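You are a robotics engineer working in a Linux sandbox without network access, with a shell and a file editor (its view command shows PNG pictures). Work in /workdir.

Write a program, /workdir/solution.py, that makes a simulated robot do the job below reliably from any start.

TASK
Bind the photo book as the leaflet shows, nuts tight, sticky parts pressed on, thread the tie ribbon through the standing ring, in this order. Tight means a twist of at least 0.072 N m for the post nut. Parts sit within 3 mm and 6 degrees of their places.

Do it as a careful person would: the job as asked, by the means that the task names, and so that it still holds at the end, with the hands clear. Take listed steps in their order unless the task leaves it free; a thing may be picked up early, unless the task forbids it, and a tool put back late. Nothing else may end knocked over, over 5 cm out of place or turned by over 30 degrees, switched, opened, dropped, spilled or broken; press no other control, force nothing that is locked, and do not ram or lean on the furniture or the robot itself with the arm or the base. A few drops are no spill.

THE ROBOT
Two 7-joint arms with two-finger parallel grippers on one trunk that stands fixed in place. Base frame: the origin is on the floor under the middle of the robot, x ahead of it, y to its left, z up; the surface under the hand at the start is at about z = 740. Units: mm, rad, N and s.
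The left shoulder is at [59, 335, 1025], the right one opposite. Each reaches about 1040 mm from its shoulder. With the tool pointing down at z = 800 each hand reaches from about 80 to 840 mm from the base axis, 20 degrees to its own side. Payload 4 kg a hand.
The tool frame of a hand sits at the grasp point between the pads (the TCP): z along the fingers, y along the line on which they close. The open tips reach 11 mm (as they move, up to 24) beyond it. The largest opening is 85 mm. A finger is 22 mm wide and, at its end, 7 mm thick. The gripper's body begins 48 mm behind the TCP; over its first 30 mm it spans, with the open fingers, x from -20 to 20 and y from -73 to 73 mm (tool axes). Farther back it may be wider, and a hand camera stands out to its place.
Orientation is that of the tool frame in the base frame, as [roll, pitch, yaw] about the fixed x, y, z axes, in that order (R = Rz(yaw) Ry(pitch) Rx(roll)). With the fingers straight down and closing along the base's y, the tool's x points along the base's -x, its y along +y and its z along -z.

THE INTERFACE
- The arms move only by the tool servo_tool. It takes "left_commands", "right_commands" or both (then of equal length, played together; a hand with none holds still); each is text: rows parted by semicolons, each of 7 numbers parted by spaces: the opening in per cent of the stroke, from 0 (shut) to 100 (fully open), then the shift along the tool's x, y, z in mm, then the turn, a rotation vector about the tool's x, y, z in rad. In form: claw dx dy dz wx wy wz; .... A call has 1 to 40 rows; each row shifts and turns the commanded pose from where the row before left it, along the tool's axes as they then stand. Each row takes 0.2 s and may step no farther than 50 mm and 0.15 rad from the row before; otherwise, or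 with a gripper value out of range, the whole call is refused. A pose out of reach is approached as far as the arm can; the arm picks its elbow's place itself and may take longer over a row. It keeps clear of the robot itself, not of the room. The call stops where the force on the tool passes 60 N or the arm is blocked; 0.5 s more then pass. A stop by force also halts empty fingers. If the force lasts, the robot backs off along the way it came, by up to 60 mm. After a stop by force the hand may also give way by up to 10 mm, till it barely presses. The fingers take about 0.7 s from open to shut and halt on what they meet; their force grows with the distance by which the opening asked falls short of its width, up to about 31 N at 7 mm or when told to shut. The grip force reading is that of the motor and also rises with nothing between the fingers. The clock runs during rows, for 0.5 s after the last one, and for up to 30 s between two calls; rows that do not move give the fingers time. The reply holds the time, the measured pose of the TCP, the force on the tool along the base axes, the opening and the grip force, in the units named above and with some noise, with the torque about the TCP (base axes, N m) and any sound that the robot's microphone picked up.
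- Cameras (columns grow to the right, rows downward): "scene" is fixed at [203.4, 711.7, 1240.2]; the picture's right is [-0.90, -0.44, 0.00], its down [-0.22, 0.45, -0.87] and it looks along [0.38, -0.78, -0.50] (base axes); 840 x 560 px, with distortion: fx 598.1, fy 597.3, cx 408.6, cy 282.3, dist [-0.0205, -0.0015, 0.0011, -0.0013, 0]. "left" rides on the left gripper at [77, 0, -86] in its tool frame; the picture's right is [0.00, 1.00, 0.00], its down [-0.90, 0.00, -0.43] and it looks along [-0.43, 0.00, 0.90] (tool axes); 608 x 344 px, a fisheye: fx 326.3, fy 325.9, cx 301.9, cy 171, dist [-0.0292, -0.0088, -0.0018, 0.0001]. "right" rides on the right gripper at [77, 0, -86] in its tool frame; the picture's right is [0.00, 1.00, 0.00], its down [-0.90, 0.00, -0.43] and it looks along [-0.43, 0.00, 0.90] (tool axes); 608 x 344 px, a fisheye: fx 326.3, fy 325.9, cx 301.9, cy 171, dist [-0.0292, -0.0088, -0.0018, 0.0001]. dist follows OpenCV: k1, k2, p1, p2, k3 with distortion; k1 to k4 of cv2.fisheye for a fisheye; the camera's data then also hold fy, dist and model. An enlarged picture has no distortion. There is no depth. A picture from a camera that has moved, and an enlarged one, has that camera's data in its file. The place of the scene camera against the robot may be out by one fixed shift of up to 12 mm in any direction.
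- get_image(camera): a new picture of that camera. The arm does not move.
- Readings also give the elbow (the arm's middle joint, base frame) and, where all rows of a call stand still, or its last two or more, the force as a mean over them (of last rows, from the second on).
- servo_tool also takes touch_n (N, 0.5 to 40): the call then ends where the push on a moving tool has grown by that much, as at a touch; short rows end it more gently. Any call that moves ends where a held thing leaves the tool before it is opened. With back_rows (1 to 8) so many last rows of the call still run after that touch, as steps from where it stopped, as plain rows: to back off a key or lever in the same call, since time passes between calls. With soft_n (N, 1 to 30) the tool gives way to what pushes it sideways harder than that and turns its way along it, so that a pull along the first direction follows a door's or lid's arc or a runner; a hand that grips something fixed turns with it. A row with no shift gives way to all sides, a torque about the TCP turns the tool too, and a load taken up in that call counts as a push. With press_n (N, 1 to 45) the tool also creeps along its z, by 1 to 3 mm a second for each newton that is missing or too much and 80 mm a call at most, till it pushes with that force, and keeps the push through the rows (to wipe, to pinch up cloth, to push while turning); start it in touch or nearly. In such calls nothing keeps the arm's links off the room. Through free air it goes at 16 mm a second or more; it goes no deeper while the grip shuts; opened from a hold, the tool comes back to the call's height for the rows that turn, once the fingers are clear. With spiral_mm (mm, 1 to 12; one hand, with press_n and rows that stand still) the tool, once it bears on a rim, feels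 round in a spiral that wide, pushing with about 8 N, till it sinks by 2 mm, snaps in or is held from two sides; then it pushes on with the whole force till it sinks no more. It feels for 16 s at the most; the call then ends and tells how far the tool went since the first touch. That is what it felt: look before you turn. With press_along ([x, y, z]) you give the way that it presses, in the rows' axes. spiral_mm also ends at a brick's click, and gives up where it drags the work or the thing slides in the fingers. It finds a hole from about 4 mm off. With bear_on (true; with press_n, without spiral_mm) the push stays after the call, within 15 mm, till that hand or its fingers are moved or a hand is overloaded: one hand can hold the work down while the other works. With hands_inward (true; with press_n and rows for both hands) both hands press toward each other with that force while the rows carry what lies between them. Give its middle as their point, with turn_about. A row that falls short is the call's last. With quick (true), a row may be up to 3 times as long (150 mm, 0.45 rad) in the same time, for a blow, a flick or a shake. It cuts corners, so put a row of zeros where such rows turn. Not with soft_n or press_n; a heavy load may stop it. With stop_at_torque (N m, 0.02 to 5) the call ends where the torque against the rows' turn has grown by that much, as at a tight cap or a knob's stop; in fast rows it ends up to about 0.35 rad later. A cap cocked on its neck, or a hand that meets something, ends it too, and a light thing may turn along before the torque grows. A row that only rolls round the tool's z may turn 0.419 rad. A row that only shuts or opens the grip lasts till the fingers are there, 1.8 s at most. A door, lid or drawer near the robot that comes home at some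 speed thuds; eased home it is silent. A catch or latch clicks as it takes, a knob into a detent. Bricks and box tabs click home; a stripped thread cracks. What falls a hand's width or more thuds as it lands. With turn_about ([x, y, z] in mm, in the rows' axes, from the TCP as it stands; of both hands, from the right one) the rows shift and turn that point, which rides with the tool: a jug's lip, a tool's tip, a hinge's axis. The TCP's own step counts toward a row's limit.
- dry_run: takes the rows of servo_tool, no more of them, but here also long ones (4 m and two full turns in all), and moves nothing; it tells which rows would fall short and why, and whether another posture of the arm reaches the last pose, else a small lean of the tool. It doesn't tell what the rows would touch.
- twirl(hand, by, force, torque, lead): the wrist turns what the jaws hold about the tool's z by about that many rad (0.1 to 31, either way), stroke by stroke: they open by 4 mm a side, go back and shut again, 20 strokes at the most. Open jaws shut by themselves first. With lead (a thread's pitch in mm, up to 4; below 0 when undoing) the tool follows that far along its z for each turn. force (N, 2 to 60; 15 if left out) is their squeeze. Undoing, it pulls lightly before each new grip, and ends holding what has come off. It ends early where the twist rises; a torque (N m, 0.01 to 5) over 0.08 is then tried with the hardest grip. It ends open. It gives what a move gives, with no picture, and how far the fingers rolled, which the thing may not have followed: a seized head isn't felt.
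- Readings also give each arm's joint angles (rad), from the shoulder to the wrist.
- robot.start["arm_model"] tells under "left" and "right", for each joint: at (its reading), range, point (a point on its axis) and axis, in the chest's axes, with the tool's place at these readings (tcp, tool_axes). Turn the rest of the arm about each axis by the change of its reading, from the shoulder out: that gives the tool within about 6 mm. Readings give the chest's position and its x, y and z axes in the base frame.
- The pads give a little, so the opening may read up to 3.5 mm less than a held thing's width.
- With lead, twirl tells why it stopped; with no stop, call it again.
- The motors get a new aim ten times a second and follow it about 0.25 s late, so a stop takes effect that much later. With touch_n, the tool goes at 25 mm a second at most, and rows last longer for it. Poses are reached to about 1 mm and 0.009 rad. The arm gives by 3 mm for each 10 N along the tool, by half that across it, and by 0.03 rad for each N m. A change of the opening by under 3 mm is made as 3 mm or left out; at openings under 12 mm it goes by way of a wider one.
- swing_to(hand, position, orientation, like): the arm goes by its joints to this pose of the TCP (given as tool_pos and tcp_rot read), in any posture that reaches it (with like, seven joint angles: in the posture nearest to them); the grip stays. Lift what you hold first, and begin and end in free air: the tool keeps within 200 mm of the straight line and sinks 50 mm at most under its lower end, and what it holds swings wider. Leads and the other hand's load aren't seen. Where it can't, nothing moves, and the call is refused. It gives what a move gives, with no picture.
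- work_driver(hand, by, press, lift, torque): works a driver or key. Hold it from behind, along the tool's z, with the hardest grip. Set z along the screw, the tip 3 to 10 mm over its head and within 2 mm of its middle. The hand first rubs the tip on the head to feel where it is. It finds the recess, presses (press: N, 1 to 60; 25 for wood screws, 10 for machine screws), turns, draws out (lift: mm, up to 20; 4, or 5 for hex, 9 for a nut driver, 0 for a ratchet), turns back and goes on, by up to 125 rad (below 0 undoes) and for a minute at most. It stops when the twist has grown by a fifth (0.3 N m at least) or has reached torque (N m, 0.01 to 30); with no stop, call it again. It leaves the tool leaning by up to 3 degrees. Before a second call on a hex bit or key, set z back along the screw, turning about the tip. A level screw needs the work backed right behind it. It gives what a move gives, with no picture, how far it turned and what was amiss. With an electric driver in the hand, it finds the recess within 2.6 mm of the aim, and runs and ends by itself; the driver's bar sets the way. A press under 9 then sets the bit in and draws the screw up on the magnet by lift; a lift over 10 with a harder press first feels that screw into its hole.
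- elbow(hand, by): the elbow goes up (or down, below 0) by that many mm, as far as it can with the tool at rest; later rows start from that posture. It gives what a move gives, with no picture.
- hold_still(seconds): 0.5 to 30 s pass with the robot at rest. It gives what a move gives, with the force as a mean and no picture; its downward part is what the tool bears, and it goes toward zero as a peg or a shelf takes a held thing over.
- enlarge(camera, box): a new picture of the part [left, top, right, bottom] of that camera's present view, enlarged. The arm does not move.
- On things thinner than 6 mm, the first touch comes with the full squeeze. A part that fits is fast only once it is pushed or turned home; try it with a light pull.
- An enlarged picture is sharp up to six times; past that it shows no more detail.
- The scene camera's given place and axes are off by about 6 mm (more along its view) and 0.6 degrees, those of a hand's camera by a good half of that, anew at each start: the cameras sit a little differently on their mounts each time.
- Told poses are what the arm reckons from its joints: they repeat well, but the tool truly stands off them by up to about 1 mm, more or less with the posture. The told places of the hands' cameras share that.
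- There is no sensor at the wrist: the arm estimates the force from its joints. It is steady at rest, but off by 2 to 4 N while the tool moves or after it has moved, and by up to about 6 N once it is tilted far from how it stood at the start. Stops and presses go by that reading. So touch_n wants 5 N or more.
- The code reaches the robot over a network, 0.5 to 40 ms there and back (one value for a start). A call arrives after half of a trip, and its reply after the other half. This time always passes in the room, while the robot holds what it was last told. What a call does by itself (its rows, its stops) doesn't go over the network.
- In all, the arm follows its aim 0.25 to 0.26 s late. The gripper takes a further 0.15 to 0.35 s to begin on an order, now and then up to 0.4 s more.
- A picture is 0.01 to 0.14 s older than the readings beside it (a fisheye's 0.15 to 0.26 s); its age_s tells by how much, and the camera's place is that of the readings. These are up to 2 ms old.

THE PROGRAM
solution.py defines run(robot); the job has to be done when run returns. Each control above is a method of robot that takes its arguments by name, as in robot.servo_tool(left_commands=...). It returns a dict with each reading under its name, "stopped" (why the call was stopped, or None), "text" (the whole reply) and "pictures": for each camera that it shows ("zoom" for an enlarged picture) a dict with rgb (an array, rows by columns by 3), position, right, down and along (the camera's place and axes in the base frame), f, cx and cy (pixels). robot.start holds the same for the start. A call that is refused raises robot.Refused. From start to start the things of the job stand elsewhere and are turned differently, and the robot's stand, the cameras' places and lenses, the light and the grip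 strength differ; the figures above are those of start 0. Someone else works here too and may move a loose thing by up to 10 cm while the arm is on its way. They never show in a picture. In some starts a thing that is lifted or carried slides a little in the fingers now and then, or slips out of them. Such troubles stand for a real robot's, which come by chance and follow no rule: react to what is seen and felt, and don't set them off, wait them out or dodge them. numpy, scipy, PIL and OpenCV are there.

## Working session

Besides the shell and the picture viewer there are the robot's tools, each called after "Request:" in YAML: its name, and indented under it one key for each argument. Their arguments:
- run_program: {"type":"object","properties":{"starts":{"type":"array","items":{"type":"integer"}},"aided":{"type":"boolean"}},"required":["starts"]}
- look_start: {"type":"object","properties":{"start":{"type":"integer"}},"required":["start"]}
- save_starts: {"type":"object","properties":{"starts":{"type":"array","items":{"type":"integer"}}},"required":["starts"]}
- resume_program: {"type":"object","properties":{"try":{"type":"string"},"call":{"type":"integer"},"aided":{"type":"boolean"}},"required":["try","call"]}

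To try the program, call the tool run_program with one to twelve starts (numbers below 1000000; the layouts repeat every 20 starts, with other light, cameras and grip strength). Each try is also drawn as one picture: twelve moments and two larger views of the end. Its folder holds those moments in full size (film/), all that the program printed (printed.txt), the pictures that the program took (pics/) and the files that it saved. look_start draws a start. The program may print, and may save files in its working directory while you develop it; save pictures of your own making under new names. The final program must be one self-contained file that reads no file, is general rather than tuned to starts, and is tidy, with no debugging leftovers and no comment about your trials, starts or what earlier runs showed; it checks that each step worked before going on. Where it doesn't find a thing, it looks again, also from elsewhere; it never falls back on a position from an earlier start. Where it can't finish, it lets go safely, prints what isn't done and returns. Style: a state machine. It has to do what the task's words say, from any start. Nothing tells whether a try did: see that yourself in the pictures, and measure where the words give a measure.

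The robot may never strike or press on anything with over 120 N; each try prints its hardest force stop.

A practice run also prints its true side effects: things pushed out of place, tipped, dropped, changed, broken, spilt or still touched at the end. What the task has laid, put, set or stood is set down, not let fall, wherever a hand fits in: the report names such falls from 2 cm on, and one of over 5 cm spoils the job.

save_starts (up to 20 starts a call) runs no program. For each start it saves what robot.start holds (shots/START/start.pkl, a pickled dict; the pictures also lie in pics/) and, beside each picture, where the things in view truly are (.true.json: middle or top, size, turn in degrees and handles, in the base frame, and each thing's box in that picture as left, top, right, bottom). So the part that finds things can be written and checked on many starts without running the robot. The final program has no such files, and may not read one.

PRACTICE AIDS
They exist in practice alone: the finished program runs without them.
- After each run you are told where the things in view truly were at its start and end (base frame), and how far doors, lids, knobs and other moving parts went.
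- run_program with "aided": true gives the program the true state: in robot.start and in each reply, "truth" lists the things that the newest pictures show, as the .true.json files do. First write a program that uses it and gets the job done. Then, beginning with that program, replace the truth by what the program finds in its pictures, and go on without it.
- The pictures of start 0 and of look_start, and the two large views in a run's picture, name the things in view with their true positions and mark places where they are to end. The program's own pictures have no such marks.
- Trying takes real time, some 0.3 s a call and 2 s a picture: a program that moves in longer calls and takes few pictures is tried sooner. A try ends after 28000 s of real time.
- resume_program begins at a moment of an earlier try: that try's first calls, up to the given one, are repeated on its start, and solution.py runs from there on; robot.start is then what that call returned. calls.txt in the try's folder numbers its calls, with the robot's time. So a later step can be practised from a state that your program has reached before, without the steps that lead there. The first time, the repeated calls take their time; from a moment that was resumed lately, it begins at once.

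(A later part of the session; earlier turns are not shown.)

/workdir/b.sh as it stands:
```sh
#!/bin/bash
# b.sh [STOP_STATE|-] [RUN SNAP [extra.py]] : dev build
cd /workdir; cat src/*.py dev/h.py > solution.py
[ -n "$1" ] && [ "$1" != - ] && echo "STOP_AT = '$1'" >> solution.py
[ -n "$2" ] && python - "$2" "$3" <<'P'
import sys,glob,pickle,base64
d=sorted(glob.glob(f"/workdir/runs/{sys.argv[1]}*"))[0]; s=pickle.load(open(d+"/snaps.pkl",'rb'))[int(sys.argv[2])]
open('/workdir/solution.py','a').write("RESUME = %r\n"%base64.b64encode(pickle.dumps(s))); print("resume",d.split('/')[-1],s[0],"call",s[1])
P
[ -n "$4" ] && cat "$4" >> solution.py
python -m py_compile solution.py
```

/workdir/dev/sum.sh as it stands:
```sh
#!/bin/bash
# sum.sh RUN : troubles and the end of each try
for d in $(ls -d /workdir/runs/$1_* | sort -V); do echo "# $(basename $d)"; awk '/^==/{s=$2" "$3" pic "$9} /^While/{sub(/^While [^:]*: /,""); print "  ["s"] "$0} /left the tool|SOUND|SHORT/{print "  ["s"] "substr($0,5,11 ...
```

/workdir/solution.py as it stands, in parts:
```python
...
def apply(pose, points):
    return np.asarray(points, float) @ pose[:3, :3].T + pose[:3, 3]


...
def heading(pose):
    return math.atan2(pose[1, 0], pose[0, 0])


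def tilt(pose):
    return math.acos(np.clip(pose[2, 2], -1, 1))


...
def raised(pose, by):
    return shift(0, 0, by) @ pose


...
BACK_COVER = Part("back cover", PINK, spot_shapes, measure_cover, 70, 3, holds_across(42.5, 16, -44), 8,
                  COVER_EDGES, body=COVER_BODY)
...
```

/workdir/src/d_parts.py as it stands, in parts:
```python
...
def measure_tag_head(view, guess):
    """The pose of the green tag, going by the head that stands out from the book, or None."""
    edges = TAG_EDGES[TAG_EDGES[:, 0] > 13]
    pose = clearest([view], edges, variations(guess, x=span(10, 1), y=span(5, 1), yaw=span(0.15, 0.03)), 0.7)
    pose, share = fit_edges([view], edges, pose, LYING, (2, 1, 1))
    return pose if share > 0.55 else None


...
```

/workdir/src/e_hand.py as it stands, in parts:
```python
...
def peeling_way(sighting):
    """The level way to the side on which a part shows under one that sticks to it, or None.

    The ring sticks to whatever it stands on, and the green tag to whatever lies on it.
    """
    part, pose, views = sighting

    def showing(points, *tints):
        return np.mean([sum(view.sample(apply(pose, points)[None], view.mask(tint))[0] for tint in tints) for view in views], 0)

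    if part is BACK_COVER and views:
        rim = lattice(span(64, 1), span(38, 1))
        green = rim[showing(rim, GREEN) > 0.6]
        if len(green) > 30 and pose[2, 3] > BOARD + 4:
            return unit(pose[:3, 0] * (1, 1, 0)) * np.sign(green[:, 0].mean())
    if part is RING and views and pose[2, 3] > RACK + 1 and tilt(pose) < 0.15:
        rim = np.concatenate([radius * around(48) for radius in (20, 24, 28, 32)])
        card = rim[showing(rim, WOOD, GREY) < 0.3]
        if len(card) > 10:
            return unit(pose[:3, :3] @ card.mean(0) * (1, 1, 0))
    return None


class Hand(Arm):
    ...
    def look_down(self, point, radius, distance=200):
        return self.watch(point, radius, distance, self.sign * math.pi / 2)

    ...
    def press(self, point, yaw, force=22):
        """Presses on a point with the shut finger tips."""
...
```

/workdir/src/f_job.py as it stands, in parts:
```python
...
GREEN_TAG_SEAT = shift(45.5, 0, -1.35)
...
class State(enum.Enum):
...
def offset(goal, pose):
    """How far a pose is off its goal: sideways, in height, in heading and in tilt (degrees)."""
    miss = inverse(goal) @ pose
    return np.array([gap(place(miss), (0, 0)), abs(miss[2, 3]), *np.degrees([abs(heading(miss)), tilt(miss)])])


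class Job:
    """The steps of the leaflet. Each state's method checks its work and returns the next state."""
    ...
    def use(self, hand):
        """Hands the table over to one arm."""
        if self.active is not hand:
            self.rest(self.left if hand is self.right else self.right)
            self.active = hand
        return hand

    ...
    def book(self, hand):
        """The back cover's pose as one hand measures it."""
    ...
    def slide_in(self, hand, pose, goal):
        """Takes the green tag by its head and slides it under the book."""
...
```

```bash
cd /workdir && grep -n "body \[\|fit \[.*measure_cover" runs/053_start15/out.txt | head -5; python - <<'P'
import re
s=open('src/e_hand.py').read()
s=s.replace("""    The ring sticks to whatever it stands on, and the green tag to whatever lies on it.
""","""    The ring sticks to whatever it stands on, and the green tag to whatever lies flat on it.
""")
s=s.replace("    if part is BACK_COVER and views:\n","    if part is BACK_COVER and views and tilt(pose) < 0.18:\n")
open('src/e_hand.py','w').write(s)
P
cat > dev/x10.py <<'P'
# smoke test: no sheets, no nuts on posts
GUARD = 22
_pr = Job.park_ring
def _park_ring(self):
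    st = _pr(self)
    return st if self.jig[0, 3] < 510 else State.GREEN_TAG
def _press_cover(self):
    hand = self.use(self.right)
    hand.press(apply(self.jig, (30, 0, BACK_COVER.thickness)), heading(self.jig), 25)
    self.front = raised(self.book(self.right), 0)
    goal = self.jig @ GREEN_TAG_SEAT
    pose = measure_tag_head(hand.look_down(apply(goal, (25, 0, 0)), 40), goal)
    if pose is not None:
        offset(goal, pose); self.slide_in(hand, pose, goal)
    return State.TRIM_TAG
Job.park_ring, Job.press_cover = _park_ring, _press_cover
P
./b.sh - "" "" dev/x10.py && python -m pyflakes solution.py 2>/dev/null | head; grep -n "HEART_SEAT\|WHITE_TAG_SEAT\|RING_SEAT" src/f_job.py | head -3
```

```text
6:    body [15, 16, 17] measure_cover/inspect 0.93 [ 525.3 -362.9  753.5] rpy [   6.2    4.8 -133.9] tilt 8 0.3s
7:    fit [15, 16, 17] measure_cover/inspect 0.94 [ 525.1 -362.7  753.9] rpy [   6.6    5.5 -133.9] | moved [-0.1 -0.2  0.4] rpy [ 0.4  0.7 -0.2]
17:    body [25, 26, 27] measure_ring/inspect 0.92 [ 641.4 -204.9  757.5] rpy [  0.5  -0.1 -54.4] tilt 1 1.0s
23:    body [33, 34, 35] measure_ring/inspect 0.97 [532.  -37.5 752.7] rpy [  0.   -0.5 -90.4] tilt 0 1.1s
12:HEART_SEAT = shift(-11, 0, 3)
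13:WHITE_TAG_SEAT = shift(45, 0, 3)
14:RING_SEAT = shift(34, 0, 4.5)
```

Request:
run_program:
  starts: [48,57,72,74,95,46,40,45,49,42,31,33]

```text
start 48: the program ran to its end; ended at 766 s after 479 calls; force stops 0; side effects: none; picture: runs/054_start48/film.png
truly, at the start (base frame, mm): green cover tag middle [602.0, -287.0, 755.0], turned -90.0 degrees; back cover middle [510.0, -116.0, 775.0], turned 82.0 degrees; blue photo page middle [584.0, 266.0, 756.0], turned -92.0 degrees; spacer strip middle [685.0, -104.0, 755.0], turned -90.0 degrees; yellow photo page middle [666.0, 396.0, 756.0], turned -89.0 degrees; spacer strip middle [685.0, -152.0, 755.0], turned -90.0 degrees; purple photo page middle [501.0, 265.0, 756.0], turned -88.0 degrees; spacer strip middle [685.0, -200.0, 755.0], turned -90.0 degrees; orange photo page middle [667.0, 266.0, 756.0], turned -91.0 degrees; spacer strip middle [685.0, -248.0, 755.0], turned -90.0 degrees; teal photo page middle [500.0, 395.0, 756.0], turned -89.0 degrees; spacer strip middle [685.0, -296.0, 755.0], turned -90.0 degrees; front cover middle [583.0, 396.0, 755.0], turned -90.0 degrees; heart sticker middle [520.0, -192.0, 756.0], turned -90.0 degrees; standing ring middle [546.0, -204.0, 756.0], turned -109.0 degrees; post nut middle [521.0, -337.0, 748.0], turned 61.0 degrees
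truly, at the end (base frame, mm): green cover tag middle [685.0, 11.0, 789.0], turned -90.0 degrees; back cover middle [685.0, 56.0, 809.0], turned -90.0 degrees; blue photo page middle [584.0, 266.0, 756.0], turned -92.0 degrees; spacer strip middle [685.0, -104.0, 755.0], turned -90.0 degrees; yellow photo page middle [666.0, 396.0, 756.0], turned -89.0 degrees; spacer strip middle [685.0, -152.0, 755.0], turned -90.0 degrees; purple photo page middle [501.0, 265.0, 756.0], turned -88.0 degrees; spacer strip middle [685.0, -200.0, 755.0], turned -90.0 degrees; orange photo page middle [667.0, 266.0, 756.0], turned -91.0 degrees; spacer strip middle [685.0, -248.0, 755.0], turned -90.0 degrees; teal photo page middle [500.0, 395.0, 756.0], turned -89.0 degrees; spacer strip middle [685.0, -296.0, 755.0], turned -90.0 degrees; front cover middle [583.0, 396.0, 755.0], turned -90.0 degrees; white cover tag middle [685.0, 10.0, 794.0], turned -90.0 degrees; heart sticker middle [686.0, 67.0, 795.0], turned -91.0 degrees; standing ring middle [686.0, 20.0, 804.0], turned 90.0 degrees

start 57: the program ran to its end; ended at 879 s after 554 calls; force stops 0; side effects: none; picture: runs/054_start57/film.png
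truly, at the start (base frame, mm): green cover tag middle [580.0, -326.0, 755.0], turned -93.0 degrees; back cover middle [588.0, -172.0, 773.0], turned -93.0 degrees; blue photo page middle [600.0, 206.0, 756.0], turned -97.0 degrees; spacer strip middle [673.0, -148.0, 755.0], turned -93.0 degrees; yellow photo page middle [695.0, 328.0, 756.0], turned -94.0 degrees; spacer strip middle [670.0, -196.0, 755.0], turned -93.0 degrees; purple photo page middle [517.0, 214.0, 756.0], turned -93.0 degrees; spacer strip middle [667.0, -244.0, 755.0], turned -93.0 degrees; orange photo page middle [682.0, 198.0, 756.0], turned -96.0 degrees; spacer strip middle [665.0, -292.0, 755.0], turned -93.0 degrees; teal photo page middle [530.0, 343.0, 756.0], turned -94.0 degrees; spacer strip middle [662.0, -339.0, 755.0], turned -89.0 degrees; front cover middle [612.0, 335.0, 755.0], turned -95.0 degrees; white cover tag middle [507.0, -150.0, 755.0], turned -93.0 degrees; heart sticker middle [503.0, -227.0, 756.0], turned -93.0 degrees; standing ring middle [661.0, -389.0, 750.0], turned 171.0 degrees
truly, at the end (base frame, mm): green cover tag middle [685.0, -41.0, 789.0], turned -90.0 degrees; back cover middle [685.0, 5.0, 809.0], turned -90.0 degrees; blue photo page middle [600.0, 206.0, 756.0], turned -97.0 degrees; spacer strip middle [673.0, -149.0, 755.0], turned -93.0 degrees; yellow photo page middle [695.0, 328.0, 756.0], turned -94.0 degrees; spacer strip middle [670.0, -197.0, 755.0], turned -93.0 degrees; purple photo page middle [517.0, 214.0, 756.0], turned -93.0 degrees; spacer strip middle [668.0, -244.0, 755.0], turned -93.0 degrees; orange photo page middle [682.0, 198.0, 756.0], turned -96.0 degrees; spacer strip middle [665.0, -292.0, 755.0], turned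 -93.0 degrees; teal photo page middle [530.0, 343.0, 756.0], turned -94.0 degrees; spacer strip middle [662.0, -339.0, 755.0], turned -90.0 degrees; front cover middle [612.0, 335.0, 755.0], turned -95.0 degrees; white cover tag middle [576.0, 41.0, 753.0], turned -89.0 degrees; heart sticker middle [685.0, 16.0, 795.0], turned -90.0 degrees; standing ring middle [685.0, -30.0, 803.0], turned 90.0 degrees

start 72: the program ran to its end; ended at 1277 s after 711 calls; force stops 0; side effects: none; picture: runs/054_start72/film.png
truly, at the start (base frame, mm): green cover tag middle [398.0, -376.0, 755.0], turned -87.0 degrees; back cover middle [391.0, -221.0, 773.0], turned -87.0 degrees; blue photo page middle [400.0, 190.0, 756.0], turned -90.0 degrees; spacer strip middle [473.0, -190.0, 755.0], turned -87.0 degrees; yellow photo page middle [478.0, 323.0, 756.0], turned -87.0 degrees; spacer strip middle [475.0, -238.0, 755.0], turned -87.0 degrees; purple photo page middle [318.0, 187.0, 756.0], turned -86.0 degrees; spacer strip middle [477.0, -285.0, 755.0], turned -87.0 degrees; orange photo page middle [483.0, 193.0, 756.0], turned -89.0 degrees; spacer strip middle [479.0, -333.0, 755.0], turned -87.0 degrees; teal photo page middle [313.0, 317.0, 756.0], turned -87.0 degrees; spacer strip middle [481.0, -381.0, 755.0], turned -87.0 degrees; front cover middle [396.0, 320.0, 755.0], turned -88.0 degrees; white cover tag middle [308.0, -208.0, 755.0], turned -87.0 degrees; heart sticker middle [312.0, -285.0, 756.0], turned -87.0 degrees; standing ring middle [350.0, -398.0, 756.0], turned -14.0 degrees
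truly, at the end (base frame, mm): green cover tag middle [486.0, -90.0, 789.0], turned -88.0 degrees; back cover middle [486.0, -44.0, 809.0], turned -90.0 degrees; blue photo page middle [400.0, 190.0, 756.0], turned -90.0 degrees; spacer strip middle [473.0, -189.0, 755.0], turned -88.0 degrees; yellow photo page middle [478.0, 323.0, 756.0], turned -87.0 degrees; spacer strip middle [475.0, -237.0, 755.0], turned -88.0 degrees; purple photo page middle [318.0, 187.0, 756.0], turned -86.0 degrees; spacer strip middle [477.0, -285.0, 755.0], turned -88.0 degrees; orange photo page middle [483.0, 193.0, 756.0], turned -89.0 degrees; spacer strip middle [479.0, -333.0, 755.0], turned -88.0 degrees; teal photo page middle [313.0, 317.0, 756.0], turned -87.0 degrees; spacer strip middle [481.0, -381.0, 755.0], turned -88.0 degrees; front cover middle [396.0, 320.0, 755.0], turned -88.0 degrees; white cover tag middle [487.0, -90.0, 794.0], turned -89.0 degrees; heart sticker middle [486.0, -34.0, 795.0], turned -89.0 degrees; standing ring middle [487.0, -79.0, 804.0], turned -90.0 degrees

start 74: the program ran to its end; ended at 1118 s after 628 calls; force stops 0; side effects: none; picture: runs/054_start74/film.png
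truly, at the start (base frame, mm): green cover tag middle [398.0, -454.0, 755.0], turned -90.0 degrees; back cover middle [306.0, -280.0, 775.0], turned -62.0 degrees; blue photo page middle [393.0, 141.0, 756.0], turned -95.0 degrees; spacer strip middle [481.0, -272.0, 755.0], turned -90.0 degrees; yellow photo page middle [482.0, 266.0, 756.0], turned -92.0 degrees; spacer strip middle [481.0, -320.0, 755.0], turned -90.0 degrees; purple photo page middle [310.0, 145.0, 756.0], turned -91.0 degrees; spacer strip middle [481.0, -368.0, 755.0], turned -90.0 degrees; orange photo page middle [476.0, 137.0, 756.0], turned -94.0 degrees; spacer strip middle [481.0, -416.0, 755.0], turned -90.0 degrees; teal photo page middle [317.0, 275.0, 756.0], turned -92.0 degrees; spacer strip middle [481.0, -464.0, 755.0], turned -90.0 degrees; front cover middle [399.0, 271.0, 755.0], turned -93.0 degrees; white cover tag middle [315.0, -282.0, 755.0], turned -90.0 degrees; heart sticker middle [316.0, -359.0, 756.0], turned -90.0 degrees; standing ring middle [391.0, -271.0, 761.0], turned -160.0 degrees
truly, at the end (base frame, mm): green cover tag middle [485.0, -141.0, 789.0], turned -90.0 degrees; back cover middle [486.0, -94.0, 809.0], turned -90.0 degrees; blue photo page middle [393.0, 141.0, 756.0], turned -95.0 degrees; spacer strip middle [481.0, -272.0, 755.0], turned -90.0 degrees; yellow photo page middle [482.0, 266.0, 756.0], turned -92.0 degrees; spacer strip middle [481.0, -320.0, 755.0], turned -90.0 degrees; purple photo page middle [310.0, 145.0, 756.0], turned -91.0 degrees; spacer strip middle [481.0, -368.0, 755.0], turned -90.0 degrees; orange photo page middle [476.0, 137.0, 756.0], turned -94.0 degrees; spacer strip middle [480.0, -416.0, 755.0],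 turned -90.0 degrees; teal photo page middle [317.0, 275.0, 756.0], turned -92.0 degrees; spacer strip middle [480.0, -464.0, 755.0], turned -90.0 degrees; front cover middle [399.0, 271.0, 755.0], turned -93.0 degrees; white cover tag middle [314.0, -282.0, 755.0], turned -92.0 degrees; heart sticker middle [486.0, -82.0, 795.0], turned -90.0 degrees; standing ring middle [485.0, -127.0, 803.0], turned -90.0 degrees

start 95: the program ran to its end; ended at 791 s after 488 calls; force stops 0; side effects: none; picture: runs/054_start95/film.png
truly, at the start (base frame, mm): green cover tag middle [552.0, -337.0, 756.0], turned -90.0 degrees; back cover middle [523.0, -363.0, 772.0], turned -134.0 degrees; blue photo page middle [561.0, 205.0, 756.0], turned -94.0 degrees; spacer strip middle [635.0, -154.0, 755.0], turned -90.0 degrees; yellow photo page middle [648.0, 332.0, 756.0], turned -91.0 degrees; spacer strip middle [635.0, -202.0, 755.0], turned -90.0 degrees; purple photo page middle [478.0, 208.0, 756.0], turned -90.0 degrees; spacer strip middle [635.0, -250.0, 755.0], turned -90.0 degrees; orange photo page middle [644.0, 202.0, 756.0], turned -93.0 degrees; spacer strip middle [635.0, -298.0, 755.0], turned -90.0 degrees; teal photo page middle [482.0, 338.0, 756.0], turned -91.0 degrees; spacer strip middle [635.0, -346.0, 755.0], turned -90.0 degrees; front cover middle [565.0, 335.0, 755.0], turned -92.0 degrees; white cover tag middle [469.0, -165.0, 755.0], turned -90.0 degrees; heart sticker middle [470.0, -242.0, 756.0], turned -90.0 degrees; standing ring middle [642.0, -205.0, 767.0], turned -145.0 degrees
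truly, at the end (base frame, mm): green cover tag middle [525.0, 77.0, 753.0], turned -45.0 degrees; back cover middle [525.0, 40.0, 772.0], turned -90.0 degrees; blue photo page middle [561.0, 205.0, 756.0], turned -94.0 degrees; spacer strip middle [635.0, -154.0, 755.0], turned -90.0 degrees; yellow photo page middle [648.0, 332.0, 756.0], turned -91.0 degrees; spacer strip middle [637.0, -200.0, 755.0], turned -89.0 degrees; purple photo page middle [478.0, 208.0, 756.0], turned -90.0 degrees; spacer strip middle [635.0, -250.0, 755.0], turned -90.0 degrees; orange photo page middle [644.0, 202.0, 756.0], turned -93.0 degrees; spacer strip middle [635.0, -298.0, 755.0], turned -90.0 degrees; teal photo page middle [482.0, 338.0, 756.0], turned -91.0 degrees; spacer strip middle [635.0, -346.0, 755.0], turned -90.0 degrees; front cover middle [565.0, 335.0, 755.0], turned -92.0 degrees; white cover tag middle [469.0, -165.0, 755.0], turned -90.0 degrees; heart sticker middle [470.0, -242.0, 756.0], turned -90.0 degrees; standing ring middle [533.0, -37.0, 762.0], turned -180.0 degrees

start 46: the program ran to its end; ended at 772 s after 492 calls; force stops 0; side effects: none; picture: runs/054_start46/film.png
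truly, at the start (base frame, mm): green cover tag middle [450.0, -381.0, 758.0], turned -90.0 degrees; back cover middle [485.0, -424.0, 770.0], turned 116.0 degrees; blue photo page middle [454.0, 181.0, 756.0], turned -89.0 degrees; spacer strip middle [532.0, -197.0, 755.0], turned -90.0 degrees; yellow photo page middle [529.0, 316.0, 756.0], turned -86.0 degrees; spacer strip middle [532.0, -245.0, 755.0], turned -90.0 degrees; purple photo page middle [371.0, 176.0, 756.0], turned -85.0 degrees; spacer strip middle [533.0, -293.0, 755.0], turned -90.0 degrees; orange photo page middle [537.0, 186.0, 756.0], turned -88.0 degrees; spacer strip middle [533.0, -341.0, 755.0], turned -90.0 degrees; teal photo page middle [364.0, 306.0, 756.0], turned -86.0 degrees; spacer strip middle [535.0, -389.0, 755.0], turned -90.0 degrees; front cover middle [446.0, 311.0, 755.0], turned -87.0 degrees; white cover tag middle [366.0, -209.0, 755.0], turned -90.0 degrees; heart sticker middle [367.0, -286.0, 756.0], turned -90.0 degrees; standing ring middle [371.0, -179.0, 766.0], turned 105.0 degrees
truly, at the end (base frame, mm): green cover tag middle [535.0, -90.0, 789.0], turned -90.0 degrees; back cover middle [535.0, -45.0, 809.0], turned -90.0 degrees; blue photo page middle [454.0, 181.0, 756.0], turned -89.0 degrees; spacer strip middle [532.0, -197.0, 755.0], turned -90.0 degrees; yellow photo page middle [529.0, 316.0, 756.0], turned -86.0 degrees; spacer strip middle [533.0, -245.0, 755.0], turned -90.0 degrees; purple photo page middle [371.0, 176.0, 756.0], turned -85.0 degrees; spacer strip middle [533.0, -293.0, 755.0], turned -90.0 degrees; orange photo page middle [537.0, 186.0, 756.0], turned -88.0 degrees; spacer strip middle [533.0, -341.0, 755.0], turned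 -90.0 degrees; teal photo page middle [364.0, 306.0, 756.0], turned -86.0 degrees; spacer strip middle [535.0, -389.0, 755.0], turned -90.0 degrees; front cover middle [446.0, 311.0, 755.0], turned -87.0 degrees; white cover tag middle [536.0, -89.0, 794.0], turned -90.0 degrees; heart sticker middle [535.0, -34.0, 795.0], turned -90.0 degrees; standing ring middle [536.0, -79.0, 804.0], turned -90.0 degrees

start 40: the program ran to its end; ended at 989 s after 602 calls; force stops 0; side effects: none; picture: runs/054_start40/film.png
truly, at the start (base frame, mm): green cover tag middle [432.0, -393.0, 763.0], turned -88.0 degrees; back cover middle [407.0, -430.0, 771.0], turned 132.0 degrees; blue photo page middle [443.0, 150.0, 756.0], turned -92.0 degrees; spacer strip middle [514.0, -208.0, 755.0], turned -89.0 degrees; yellow photo page middle [527.0, 279.0, 756.0], turned -89.0 degrees; spacer strip middle [515.0, -256.0, 755.0], turned -89.0 degrees; purple photo page middle [360.0, 151.0, 756.0], turned -88.0 degrees; spacer strip middle [515.0, -304.0, 755.0], turned -89.0 degrees; orange photo page middle [526.0, 149.0, 756.0], turned -91.0 degrees; spacer strip middle [516.0, -352.0, 755.0], turned -89.0 degrees; teal photo page middle [361.0, 281.0, 756.0], turned -89.0 degrees; spacer strip middle [516.0, -400.0, 755.0], turned -91.0 degrees; front cover middle [444.0, 280.0, 755.0], turned -90.0 degrees; white cover tag middle [348.0, -220.0, 755.0], turned -89.0 degrees; heart sticker middle [350.0, -297.0, 756.0], turned -89.0 degrees; standing ring middle [507.0, -439.0, 754.0], turned 33.0 degrees
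truly, at the end (base frame, mm): green cover tag middle [536.0, -90.0, 789.0], turned -90.0 degrees; back cover middle [536.0, -45.0, 809.0], turned -90.0 degrees; blue photo page middle [443.0, 150.0, 756.0], turned -92.0 degrees; spacer strip middle [515.0, -208.0, 755.0], turned -89.0 degrees; yellow photo page middle [527.0, 279.0, 756.0], turned -89.0 degrees; spacer strip middle [516.0, -256.0, 755.0], turned -89.0 degrees; purple photo page middle [360.0, 151.0, 756.0], turned -88.0 degrees; spacer strip middle [516.0, -304.0, 755.0], turned -90.0 degrees; orange photo page middle [526.0, 149.0, 756.0], turned -91.0 degrees; spacer strip middle [517.0, -352.0, 755.0], turned -90.0 degrees; teal photo page middle [361.0, 281.0, 756.0], turned -89.0 degrees; spacer strip middle [517.0, -400.0, 755.0], turned -91.0 degrees; front cover middle [444.0, 280.0, 755.0], turned -90.0 degrees; white cover tag middle [536.0, -89.0, 794.0], turned -90.0 degrees; heart sticker middle [537.0, -33.0, 795.0], turned -90.0 degrees; standing ring middle [536.0, -79.0, 804.0], turned 90.0 degrees

start 45: the program ran to its end; ended at 908 s after 561 calls; force stops 0; side effects: none; picture: runs/054_start45/film.png
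truly, at the start (base frame, mm): green cover tag middle [552.0, -437.0, 755.0], turned -90.0 degrees; back cover middle [552.0, -282.0, 773.0], turned -90.0 degrees; blue photo page middle [540.0, 82.0, 756.0], turned -92.0 degrees; spacer strip middle [635.0, -254.0, 755.0], turned -90.0 degrees; yellow photo page middle [622.0, 213.0, 756.0], turned -89.0 degrees; spacer strip middle [635.0, -302.0, 755.0], turned -90.0 degrees; purple photo page middle [457.0, 82.0, 756.0], turned -88.0 degrees; spacer strip middle [635.0, -350.0, 755.0], turned -90.0 degrees; orange photo page middle [623.0, 83.0, 756.0], turned -91.0 degrees; spacer strip middle [635.0, -398.0, 755.0], turned -90.0 degrees; teal photo page middle [456.0, 212.0, 756.0], turned -89.0 degrees; spacer strip middle [635.0, -446.0, 755.0], turned -90.0 degrees; front cover middle [539.0, 212.0, 755.0], turned -90.0 degrees; white cover tag middle [469.0, -265.0, 755.0], turned -90.0 degrees; heart sticker middle [470.0, -342.0, 756.0], turned -90.0 degrees; standing ring middle [471.0, -311.0, 760.0], turned 2.0 degrees
truly, at the end (base frame, mm): green cover tag middle [636.0, -140.0, 789.0], turned -90.0 degrees; back cover middle [636.0, -95.0, 809.0], turned -90.0 degrees; blue photo page middle [540.0, 82.0, 756.0], turned -92.0 degrees; spacer strip middle [635.0, -254.0, 755.0], turned -90.0 degrees; yellow photo page middle [622.0, 213.0, 756.0], turned -89.0 degrees; spacer strip middle [635.0, -302.0, 755.0], turned -90.0 degrees; purple photo page middle [457.0, 82.0, 756.0], turned -88.0 degrees; spacer strip middle [635.0, -350.0, 755.0], turned -90.0 degrees; orange photo page middle [623.0, 83.0, 756.0], turned -91.0 degrees; spacer strip middle [635.0, -398.0, 755.0], turned -90.0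 degrees; teal photo page middle [456.0, 212.0, 756.0], turned -89.0 degrees; spacer strip middle [635.0, -446.0, 755.0], turned -90.0 degrees; front cover middle [539.0, 212.0, 755.0], turned -90.0 degrees; white cover tag middle [638.0, -138.0, 794.0], turned -93.0 degrees; heart sticker middle [636.0, -83.0, 795.0], turned -90.0 degrees; standing ring middle [636.0, -128.0, 804.0], turned 88.0 degrees

start 49: the program ran to its end; ended at 808 s after 519 calls; force stops 0; side effects: none; picture: runs/054_start49/film.png
truly, at the start (base frame, mm): green cover tag middle [484.0, -377.0, 760.0], turned -89.0 degrees; back cover middle [499.0, -426.0, 770.0], turned 97.0 degrees; blue photo page middle [497.0, 165.0, 756.0], turned -91.0 degrees; spacer strip middle [562.0, -191.0, 755.0], turned -89.0 degrees; yellow photo page middle [577.0, 297.0, 756.0], turned -88.0 degrees; spacer strip middle [563.0, -239.0, 755.0], turned -89.0 degrees; purple photo page middle [414.0, 163.0, 756.0], turned -87.0 degrees; spacer strip middle [564.0, -287.0, 755.0], turned -89.0 degrees; orange photo page middle [580.0, 167.0, 756.0], turned -90.0 degrees; spacer strip middle [565.0, -335.0, 755.0], turned -89.0 degrees; teal photo page middle [411.0, 293.0, 756.0], turned -88.0 degrees; spacer strip middle [566.0, -383.0, 755.0], turned -89.0 degrees; front cover middle [494.0, 295.0, 755.0], turned -89.0 degrees; white cover tag middle [396.0, -206.0, 755.0], turned -89.0 degrees; heart sticker middle [399.0, -283.0, 756.0], turned -89.0 degrees; standing ring middle [508.0, -189.0, 760.0], turned 172.0 degrees
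truly, at the end (base frame, mm): green cover tag middle [585.0, -91.0, 789.0], turned -90.0 degrees; back cover middle [585.0, -44.0, 809.0], turned -90.0 degrees; blue photo page middle [497.0, 165.0, 756.0], turned -91.0 degrees; spacer strip middle [561.0, -191.0, 755.0], turned -89.0 degrees; yellow photo page middle [577.0, 297.0, 756.0], turned -88.0 degrees; spacer strip middle [563.0, -239.0, 755.0], turned -89.0 degrees; purple photo page middle [414.0, 163.0, 756.0], turned -87.0 degrees; spacer strip middle [564.0, -287.0, 755.0], turned -89.0 degrees; orange photo page middle [580.0, 167.0, 756.0], turned -90.0 degrees; spacer strip middle [565.0, -335.0, 755.0], turned -89.0 degrees; teal photo page middle [411.0, 293.0, 756.0], turned -88.0 degrees; spacer strip middle [566.0, -383.0, 755.0], turned -89.0 degrees; front cover middle [494.0, 295.0, 755.0], turned -89.0 degrees; white cover tag middle [585.0, -90.0, 794.0], turned -90.0 degrees; heart sticker middle [585.0, -33.0, 795.0], turned -90.0 degrees; standing ring middle [585.0, -79.0, 804.0], turned 91.0 degrees

start 42: the program ran to its end; ended at 754 s after 495 calls; force stops 0; side effects: none; picture: runs/054_start42/film.png
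truly, at the start (base frame, mm): green cover tag middle [597.0, -372.0, 755.0], turned -91.0 degrees; back cover middle [600.0, -217.0, 773.0], turned -91.0 degrees; blue photo page middle [605.0, 140.0, 756.0], turned -94.0 degrees; spacer strip middle [683.0, -191.0, 755.0], turned -91.0 degrees; yellow photo page middle [692.0, 268.0, 756.0], turned -91.0 degrees; spacer strip middle [682.0, -239.0, 755.0], turned -91.0 degrees; purple photo page middle [522.0, 142.0, 756.0], turned -90.0 degrees; spacer strip middle [681.0, -287.0, 755.0], turned -91.0 degrees; orange photo page middle [688.0, 138.0, 756.0], turned -93.0 degrees; spacer strip middle [680.0, -335.0, 755.0], turned -91.0 degrees; teal photo page middle [526.0, 272.0, 756.0], turned -91.0 degrees; spacer strip middle [679.0, -383.0, 755.0], turned -91.0 degrees; front cover middle [609.0, 270.0, 755.0], turned -92.0 degrees; white cover tag middle [517.0, -198.0, 755.0], turned -91.0 degrees; heart sticker middle [516.0, -275.0, 756.0], turned -91.0 degrees; standing ring middle [537.0, -423.0, 753.0], turned -179.0 degrees
truly, at the end (base frame, mm): green cover tag middle [686.0, -89.0, 789.0], turned -90.0 degrees; back cover middle [686.0, -44.0, 809.0], turned -90.0 degrees; blue photo page middle [605.0, 140.0, 756.0], turned -94.0 degrees; spacer strip middle [682.0, -191.0, 755.0], turned -91.0 degrees; yellow photo page middle [692.0, 268.0, 756.0], turned -91.0 degrees; spacer strip middle [681.0, -239.0, 755.0], turned -91.0 degrees; purple photo page middle [522.0, 142.0, 756.0], turned -90.0 degrees; spacer strip middle [681.0, -287.0, 755.0], turned -91.0 degrees; orange photo page middle [688.0, 138.0, 756.0], turned -93.0 degrees; spacer strip middle [680.0, -335.0, 755.0],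 turned -91.0 degrees; teal photo page middle [526.0, 272.0, 756.0], turned -91.0 degrees; spacer strip middle [679.0, -383.0, 755.0], turned -91.0 degrees; front cover middle [609.0, 270.0, 755.0], turned -92.0 degrees; white cover tag middle [686.0, -89.0, 794.0], turned -89.0 degrees; heart sticker middle [684.0, -32.0, 795.0], turned -89.0 degrees; standing ring middle [686.0, -79.0, 804.0], turned -89.0 degrees

start 31: the program ran to its end; ended at 1100 s after 681 calls; force stops 0; side effects: none; picture: runs/054_start31/film.png
truly, at the start (base frame, mm): green cover tag middle [552.0, -437.0, 755.0], turned -90.0 degrees; back cover middle [515.0, -275.0, 774.0], turned -101.0 degrees; blue photo page middle [564.0, 135.0, 756.0], turned -91.0 degrees; spacer strip middle [635.0, -254.0, 755.0], turned -90.0 degrees; yellow photo page middle [644.0, 267.0, 756.0], turned -88.0 degrees; spacer strip middle [635.0, -302.0, 755.0], turned -90.0 degrees; purple photo page middle [481.0, 133.0, 756.0], turned -87.0 degrees; spacer strip middle [635.0, -350.0, 755.0], turned -90.0 degrees; orange photo page middle [647.0, 137.0, 756.0], turned -90.0 degrees; spacer strip middle [635.0, -398.0, 755.0], turned -90.0 degrees; teal photo page middle [478.0, 263.0, 756.0], turned -88.0 degrees; spacer strip middle [635.0, -446.0, 755.0], turned -90.0 degrees; front cover middle [561.0, 265.0, 755.0], turned -89.0 degrees; white cover tag middle [469.0, -265.0, 755.0], turned -90.0 degrees; heart sticker middle [470.0, -342.0, 756.0], turned -90.0 degrees; standing ring middle [638.0, -440.0, 767.0], turned -16.0 degrees
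truly, at the end (base frame, mm): green cover tag middle [635.0, -140.0, 789.0], turned -90.0 degrees; back cover middle [635.0, -94.0, 809.0], turned -90.0 degrees; blue photo page middle [564.0, 135.0, 756.0], turned -91.0 degrees; spacer strip middle [634.0, -254.0, 755.0], turned -90.0 degrees; yellow photo page middle [644.0, 267.0, 756.0], turned -88.0 degrees; spacer strip middle [634.0, -302.0, 755.0], turned -90.0 degrees; purple photo page middle [481.0, 133.0, 756.0], turned -87.0 degrees; spacer strip middle [634.0, -350.0, 755.0], turned -90.0 degrees; orange photo page middle [647.0, 137.0, 756.0], turned -90.0 degrees; spacer strip middle [634.0, -398.0, 755.0], turned -90.0 degrees; teal photo page middle [478.0, 263.0, 756.0], turned -88.0 degrees; spacer strip middle [528.0, -145.0, 753.0], turned -73.0 degrees; front cover middle [561.0, 265.0, 755.0], turned -89.0 degrees; white cover tag middle [636.0, -139.0, 794.0], turned -90.0 degrees; heart sticker middle [430.0, -315.0, 745.0], turned 129.0 degrees; standing ring middle [635.0, -129.0, 805.0], turned 91.0 degrees

start 33: the program ran to its end; ended at 808 s after 493 calls; force stops 0; side effects: none; picture: runs/054_start33/film.png
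truly, at the start (base frame, mm): green cover tag middle [452.0, -287.0, 755.0], turned -90.0 degrees; back cover middle [394.0, -121.0, 774.0], turned 132.0 degrees; blue photo page middle [453.0, 238.0, 756.0], turned -95.0 degrees; spacer strip middle [535.0, -104.0, 755.0], turned -90.0 degrees; yellow photo page middle [544.0, 363.0, 756.0], turned -92.0 degrees; spacer strip middle [535.0, -152.0, 755.0], turned -90.0 degrees; purple photo page middle [371.0, 243.0, 756.0], turned -91.0 degrees; spacer strip middle [535.0, -200.0, 755.0], turned -90.0 degrees; orange photo page middle [536.0, 234.0, 756.0], turned -94.0 degrees; spacer strip middle [535.0, -248.0, 755.0], turned -90.0 degrees; teal photo page middle [378.0, 373.0, 756.0], turned -92.0 degrees; spacer strip middle [535.0, -296.0, 755.0], turned -90.0 degrees; front cover middle [461.0, 368.0, 755.0], turned -93.0 degrees; white cover tag middle [369.0, -115.0, 755.0], turned -90.0 degrees; heart sticker middle [370.0, -192.0, 756.0], turned -90.0 degrees; standing ring middle [405.0, -306.0, 756.0], turned 36.0 degrees
truly, at the end (base frame, mm): green cover tag middle [535.0, 10.0, 789.0], turned -90.0 degrees; back cover middle [534.0, 55.0, 813.0], turned -90.0 degrees; blue photo page middle [453.0, 238.0, 756.0], turned -95.0 degrees; spacer strip middle [536.0, -104.0, 755.0], turned -90.0 degrees; yellow photo page middle [544.0, 363.0, 756.0], turned -92.0 degrees; spacer strip middle [536.0, -152.0, 755.0], turned -90.0 degrees; purple photo page middle [371.0, 243.0, 756.0], turned -91.0 degrees; spacer strip middle [536.0, -200.0, 755.0], turned -90.0 degrees; orange photo page middle [536.0, 234.0, 756.0], turned -94.0 degrees; spacer strip middle [536.0, -248.0, 755.0], turned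 -90.0 degrees; teal photo page middle [378.0, 373.0, 756.0], turned -92.0 degrees; spacer strip middle [536.0, -296.0, 755.0], turned -90.0 degrees; front cover middle [461.0, 368.0, 755.0], turned -93.0 degrees; white cover tag middle [537.0, 10.0, 797.0], turned -91.0 degrees; heart sticker middle [532.0, 67.0, 799.0], turned -91.0 degrees; standing ring middle [536.0, 20.0, 808.0], turned -86.0 degrees
```

```bash
cd /workdir; dev/sum.sh 054; grep -c PEEL runs/054_*/out.txt
```

```text
# 054_start31
  [8 HEART pic 42] STOP play/go/move/carry stopped in row 16 (right hand): the held thing left the tool; the commanded pose is no
  [8 HEART pic 42] the right arm was stopped on its way.
  [9 HEART pic 44] the heart does not lie in its place.
  [13 RIBBON pic 75] SHORT play/go/move/draw left hand out of reach, approached as far as the arm can: row 10 (row 10: the arm woul
  [13 RIBBON pic 75] SHORT play/go/move/break_off left hand out of reach, approached as far as the arm can: row 1 (row 1: the arm w
  [13 RIBBON pic 75] SHORT play/go/move/travel left hand out of reach, approached as far as the arm can: row 1 (row 1: the arm woul
  [13 RIBBON pic 75] the left arm does not reach its goal.
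  [14 RIBBON pic 91] swing_to was refused: it found no way there; nothing moved.
  [15 RIBBON pic 91] swing_to was refused: it found no way there; nothing moved.
  [16 RIBBON pic 91] swing_to was refused: it found no way there; nothing moved.
  [16 RIBBON pic 91] SHORT play/go/let_go/recover right hand out of reach, approached as far as the arm can: row 3 (row 3: joint 6 
  [17 RIBBON pic 91] swing_to was refused: it found no way there; nothing moved.
  [17 RIBBON pic 91] SHORT play/go/let_go/recover right hand out of reach, approached as far as the arm can: row 2 (row 2: joint 6 
  [18 RIBBON pic 91] swing_to was refused: it found no way there; nothing moved.
  [18 RIBBON pic 91] SHORT play/go/let_go/recover right hand out of reach, approached as far as the arm can: row 2 (row 2: joint 6 
  END GIVEN_UP (last 18 RIBBON pic 91)
  [18 RIBBON pic 91] SHORT play/go/move/travel left hand out of reach, approached as far as the arm can: row 2 (row 2: the arm woul
  [18 RIBBON pic 91] the left arm does not reach its goal.
# 054_start33
  END DONE (last 11 RIBBON pic 58)
# 054_start40
  [3 PARK_RING pic 20] the standing ring has moved.
  [4 PARK_RING pic 25] STOP play/go/move/set_down stopped in row 5 (right hand): the held thing left the tool; the commanded pose is 
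  [4 PARK_RING pic 25] the right arm was stopped on its way.
  [13 RIBBON pic 67] SHORT play/go/move/travel left hand out of reach, approached as far as the arm can: row 2 (row 2: the arm woul
  [13 RIBBON pic 67] the left arm does not reach its goal.
  [14 RIBBON pic 85] swing_to was refused: it found no way there; nothing moved.
  [15 RIBBON pic 85] swing_to was refused: it found no way there; nothing moved.
  [16 RIBBON pic 85] swing_to was refused: it found no way there; nothing moved.
  [17 RIBBON pic 85] swing_to was refused: it found no way there; nothing moved.
  [18 RIBBON pic 85] swing_to was refused: it found no way there; nothing moved.
  END GIVEN_UP (last 18 RIBBON pic 85)
# 054_start42
  [11 RIBBON pic 55] SHORT play/go/move/withdraw left hand out of reach, approached as far as the arm can: row 5 (row 5: the arm wo
  [11 RIBBON pic 55] SHORT play/go/move/break_off left hand out of reach, approached as far as the arm can: row 1 (row 1: the arm w
  [11 RIBBON pic 55] SHORT play/go/move/travel left hand out of reach, approached as far as the arm can: row 1 (row 1: the arm woul
  [11 RIBBON pic 55] the left arm does not reach its goal.
  [12 RIBBON pic 63] swing_to was refused: it found no way there; nothing moved.
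  [13 RIBBON pic 63] swing_to was refused: it found no way there; nothing moved.
  [14 RIBBON pic 63] swing_to was refused: it found no way there; nothing moved.
  [14 RIBBON pic 63] SHORT play/go/let_go/recover right hand out of reach, approached as far as the arm can: row 2 (row 2: joint 4 
  [15 RIBBON pic 63] swing_to was refused: it found no way there; nothing moved.
  [15 RIBBON pic 63] SHORT play/go/let_go/recover right hand out of reach, approached as far as the arm can: row 1 (row 1: joint 4 
  [16 RIBBON pic 63] swing_to was refused: it found no way there; nothing moved.
  [16 RIBBON pic 63] SHORT play/go/let_go/recover right hand out of reach, approached as far as the arm can: row 1 (row 1: joint 4 
  END GIVEN_UP (last 16 RIBBON pic 63)
  [16 RIBBON pic 63] SHORT play/go/move/travel left hand out of reach, approached as far as the arm can: row 2 (row 2: the arm woul
  [16 RIBBON pic 63] the left arm does not reach its goal.
# 054_start45
  [11 RIBBON pic 55] the ribbon's end has not come through the standing ring.
  [12 RIBBON pic 65] SHORT play/go/move/withdraw left hand out of reach, approached as far as the arm can: row 5 (row 5: the arm wo
  [12 RIBBON pic 65] SHORT play/go/move/break_off left hand out of reach, approached as far as the arm can: row 1 (row 1: the arm w
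  [12 RIBBON pic 65] SHORT play/go/move/travel left hand out of reach, approached as far as the arm can: row 1 (row 1: the arm woul
  [12 RIBBON pic 65] the left arm does not reach its goal.
  [13 RIBBON pic 75] swing_to was refused: it found no way there; nothing moved.
  [14 RIBBON pic 75] swing_to was refused: it found no way there; nothing moved.
  [15 RIBBON pic 75] swing_to was refused: it found no way there; nothing moved.
  [15 RIBBON pic 75] SHORT play/go/let_go/recover right hand out of reach, approached as far as the arm can: row 3 (row 3: joint 6 
  [16 RIBBON pic 75] swing_to was refused: it found no way there; nothing moved.
  [16 RIBBON pic 75] SHORT play/go/let_go/recover right hand out of reach, approached as far as the arm can: row 2 (row 2: joint 6 
  END GIVEN_UP (last 16 RIBBON pic 75)
  [16 RIBBON pic 75] SHORT play/go/move/travel left hand out of reach, approached as far as the arm can: row 2 (row 2: the arm woul
  [16 RIBBON pic 75] the left arm does not reach its goal.
# 054_start46
  [11 RIBBON pic 55] SHORT play/go/move/travel left hand out of reach, approached as far as the arm can: row 1 (row 1: the arm woul
  [11 RIBBON pic 55] the left arm does not reach its goal.
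  [12 RIBBON pic 63] swing_to was refused: it found no way there; nothing moved.
  [13 RIBBON pic 63] swing_to was refused: it found no way there; nothing moved.
  [14 RIBBON pic 63] swing_to was refused: it found no way there; nothing moved.
  [15 RIBBON pic 63] swing_to was refused: it found no way there; nothing moved.
  [16 RIBBON pic 63] swing_to was refused: it found no way there; nothing moved.
  END GIVEN_UP (last 16 RIBBON pic 63)
# 054_start48
  [11 RIBBON pic 55] SHORT play/go/move/break_off right hand out of reach, approached as far as the arm can: row 1 (row 1: the arm 
  [11 RIBBON pic 55] SHORT play/go/move/travel right hand out of reach, approached as far as the arm can: row 1 (row 1: the arm wou
  [11 RIBBON pic 55] the right arm does not reach its goal.
  [12 RIBBON pic 59] swing_to was refused: it found no way there; nothing moved.
  [13 RIBBON pic 59] swing_to was refused: it found no way there; nothing moved.
  [14 RIBBON pic 59] swing_to was refused: it found no way there; nothing moved.
  [14 RIBBON pic 59] SHORT play/go/let_go/recover left hand out of reach, approached as far as the arm can: row 1 (row 1: joint 4 a
  [15 RIBBON pic 59] swing_to was refused: it found no way there; nothing moved.
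  [15 RIBBON pic 59] SHORT play/go/let_go/recover left hand out of reach, approached as far as the arm can: row 3 (row 3: joint 4 a
  [16 RIBBON pic 59] swing_to was refused: it found no way there; nothing moved.
  END GIVEN_UP (last 16 RIBBON pic 59)
# 054_start49
  [11 RIBBON pic 55] SHORT play/go/move/travel left hand out of reach, approached as far as the arm can: row 2 (row 2: the arm woul
  [11 RIBBON pic 55] the left arm does not reach its goal.
  [12 RIBBON pic 67] swing_to was refused: it found no way there; nothing moved.
  [13 RIBBON pic 67] swing_to was refused: it found no way there; nothing moved.
  [14 RIBBON pic 67] swing_to was refused: it found no way there; nothing moved.
  [14 RIBBON pic 67] SHORT play/go/let_go/recover right hand out of reach, approached as far as the arm can: row 1 (row 1: joint 6 
  [15 RIBBON pic 67] swing_to was refused: it found no way there; nothing moved.
  [15 RIBBON pic 67] SHORT play/go/let_go/recover right hand out of reach, approached as far as the arm can: row 2 (row 2: joint 6 
  [16 RIBBON pic 67] swing_to was refused: it found no way there; nothing moved.
  [16 RIBBON pic 67] SHORT play/go/let_go/recover right hand out of reach, approached as far as the arm can: row 2 (row 2: joint 6 
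  END GIVEN_UP (last 16 RIBBON pic 67)
  [16 RIBBON pic 67] SHORT play/go/move/travel left hand out of reach, approached as far as the arm can: row 2 (row 2: the arm woul
  [16 RIBBON pic 67] the left arm does not reach its goal.
# 054_start57
  [2 PARK_COVER pic 14] STOP play/go/move/carry stopped in row 5 (right hand): the held thing left the tool; the commanded pose is now
  [2 PARK_COVER pic 14] the right arm was stopped on its way.
  [10 WHITE_TAG pic 51] STOP play/go/move/take stopped in row 3 (right hand): the held thing left the tool; the commanded pose is now 
  [10 WHITE_TAG pic 51] the right arm was stopped on its way.
  [13 RIBBON pic 64] SHORT play/go/move/withdraw left hand out of reach, approached as far as the arm can: row 5 (row 5: the arm wo
  [13 RIBBON pic 64] SHORT play/go/move/break_off left hand out of reach, approached as far as the arm can: row 1 (row 1: the arm w
  [13 RIBBON pic 64] SHORT play/go/move/travel left hand out of reach, approached as far as the arm can: row 1 (row 1: the arm woul
  [13 RIBBON pic 64] the left arm does not reach its goal.
  [14 RIBBON pic 72] swing_to was refused: it found no way there; nothing moved.
  [15 RIBBON pic 72] swing_to was refused: it found no way there; nothing moved.
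  [16 RIBBON pic 72] swing_to was refused: it found no way there; nothing moved.
  [16 RIBBON pic 72] SHORT play/go/let_go/recover right hand out of reach, approached as far as the arm can: row 3 (row 3: joint 4 
  [17 RIBBON pic 72] swing_to was refused: it found no way there; nothing moved.
  [17 RIBBON pic 72] SHORT play/go/let_go/recover right hand out of reach, approached as far as the arm can: row 2 (row 2: joint 4 
  [18 RIBBON pic 72] swing_to was refused: it found no way there; nothing moved.
  [18 RIBBON pic 72] SHORT play/go/let_go/recover right hand out of reach, approached as far as the arm can: row 2 (row 2: joint 4 
  END GIVEN_UP (last 18 RIBBON pic 72)
  [18 RIBBON pic 72] SHORT play/go/move/travel left hand out of reach, approached as far as the arm can: row 3 (row 3: the arm woul
  [18 RIBBON pic 72] the left arm does not reach its goal.
# 054_start72
  [3 PARK_RING pic 20] the standing ring has moved.
  [7 GREEN_TAG pic 52] the green tag does not lie in its place.
  [8 GREEN_TAG pic 61] STOP play/wait/jaws/close_on stopped in row 1 (right hand): the held thing left the tool; the commanded pose i
  [8 GREEN_TAG pic 61] the jaws have not closed on the green tag.
  [16 RIBBON pic 96] SHORT play/go/move/travel left hand out of reach, approached as far as the arm can: row 3 (row 3: the arm woul
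  [16 RIBBON pic 96] the left arm does not reach its goal.
  [17 RIBBON pic 104] swing_to was refused: it found no way there; nothing moved.
  [18 RIBBON pic 104] swing_to was refused: it found no way there; nothing moved.
  [19 RIBBON pic 104] swing_to was refused: it found no way there; nothing moved.
  [20 RIBBON pic 104] swing_to was refused: it found no way there; nothing moved.
  [21 RIBBON pic 104] swing_to was refused: it found no way there; nothing moved.
  END GIVEN_UP (last 21 RIBBON pic 104)
# 054_start74
  [4 PARK_NUT pic 28] STOP play/go/move/carry stopped in row 6 (right hand): the held thing left the tool; the commanded pose is now
  [4 PARK_NUT pic 28] the right arm was stopped on its way.
  [12 WHITE_TAG pic 70] STOP play/wait/jaws/close_on stopped in row 1 (right hand): the held thing left the tool; the commanded pose i
  [12 WHITE_TAG pic 70] the jaws have not closed on the white tag.
  [15 RIBBON pic 78] STOP play/go/pinch_up/pinch_up stopped in row 4 (right hand): the held thing left the tool; the commanded pose
  [15 RIBBON pic 78] SHORT play/go/move/travel left hand out of reach, approached as far as the arm can: row 1 (row 1: the arm woul
  [15 RIBBON pic 78] the left arm does not reach its goal.
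  [15 RIBBON pic 78] SHORT play/go/let_go/recover right hand out of reach, approached as far as the arm can: row 2 (row 2: the arm 
  [16 RIBBON pic 86] swing_to was refused: it found no way there; nothing moved.
  [17 RIBBON pic 86] swing_to was refused: it found no way there; nothing moved.
  [18 RIBBON pic 86] swing_to was refused: it found no way there; nothing moved.
  [19 RIBBON pic 86] swing_to was refused: it found no way there; nothing moved.
  [20 RIBBON pic 86] swing_to was refused: it found no way there; nothing moved.
  END GIVEN_UP (last 20 RIBBON pic 86)
# 054_start95
  [4 GREEN_TAG pic 28] the green tag is not to be seen.
  [5 GREEN_TAG pic 41] the green tag is not to be seen.
  [6 GREEN_TAG pic 55] the green tag is not to be seen.
  [7 GREEN_TAG pic 69] the green tag is not to be seen.
  [8 GREEN_TAG pic 80] the green tag is not to be seen.
  [9 GREEN_TAG pic 94] the green tag is not to be seen.
  END GIVEN_UP (last 9 GREEN_TAG pic 94)
runs/054_start31/out.txt:1
runs/054_start33/out.txt:0
runs/054_start40/out.txt:0
runs/054_start42/out.txt:0
runs/054_start45/out.txt:0
runs/054_start46/out.txt:1
runs/054_start48/out.txt:0
runs/054_start49/out.txt:0
runs/054_start57/out.txt:0
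runs/054_start72/out.txt:0
runs/054_start74/out.txt:0
runs/054_start95/out.txt:2
```

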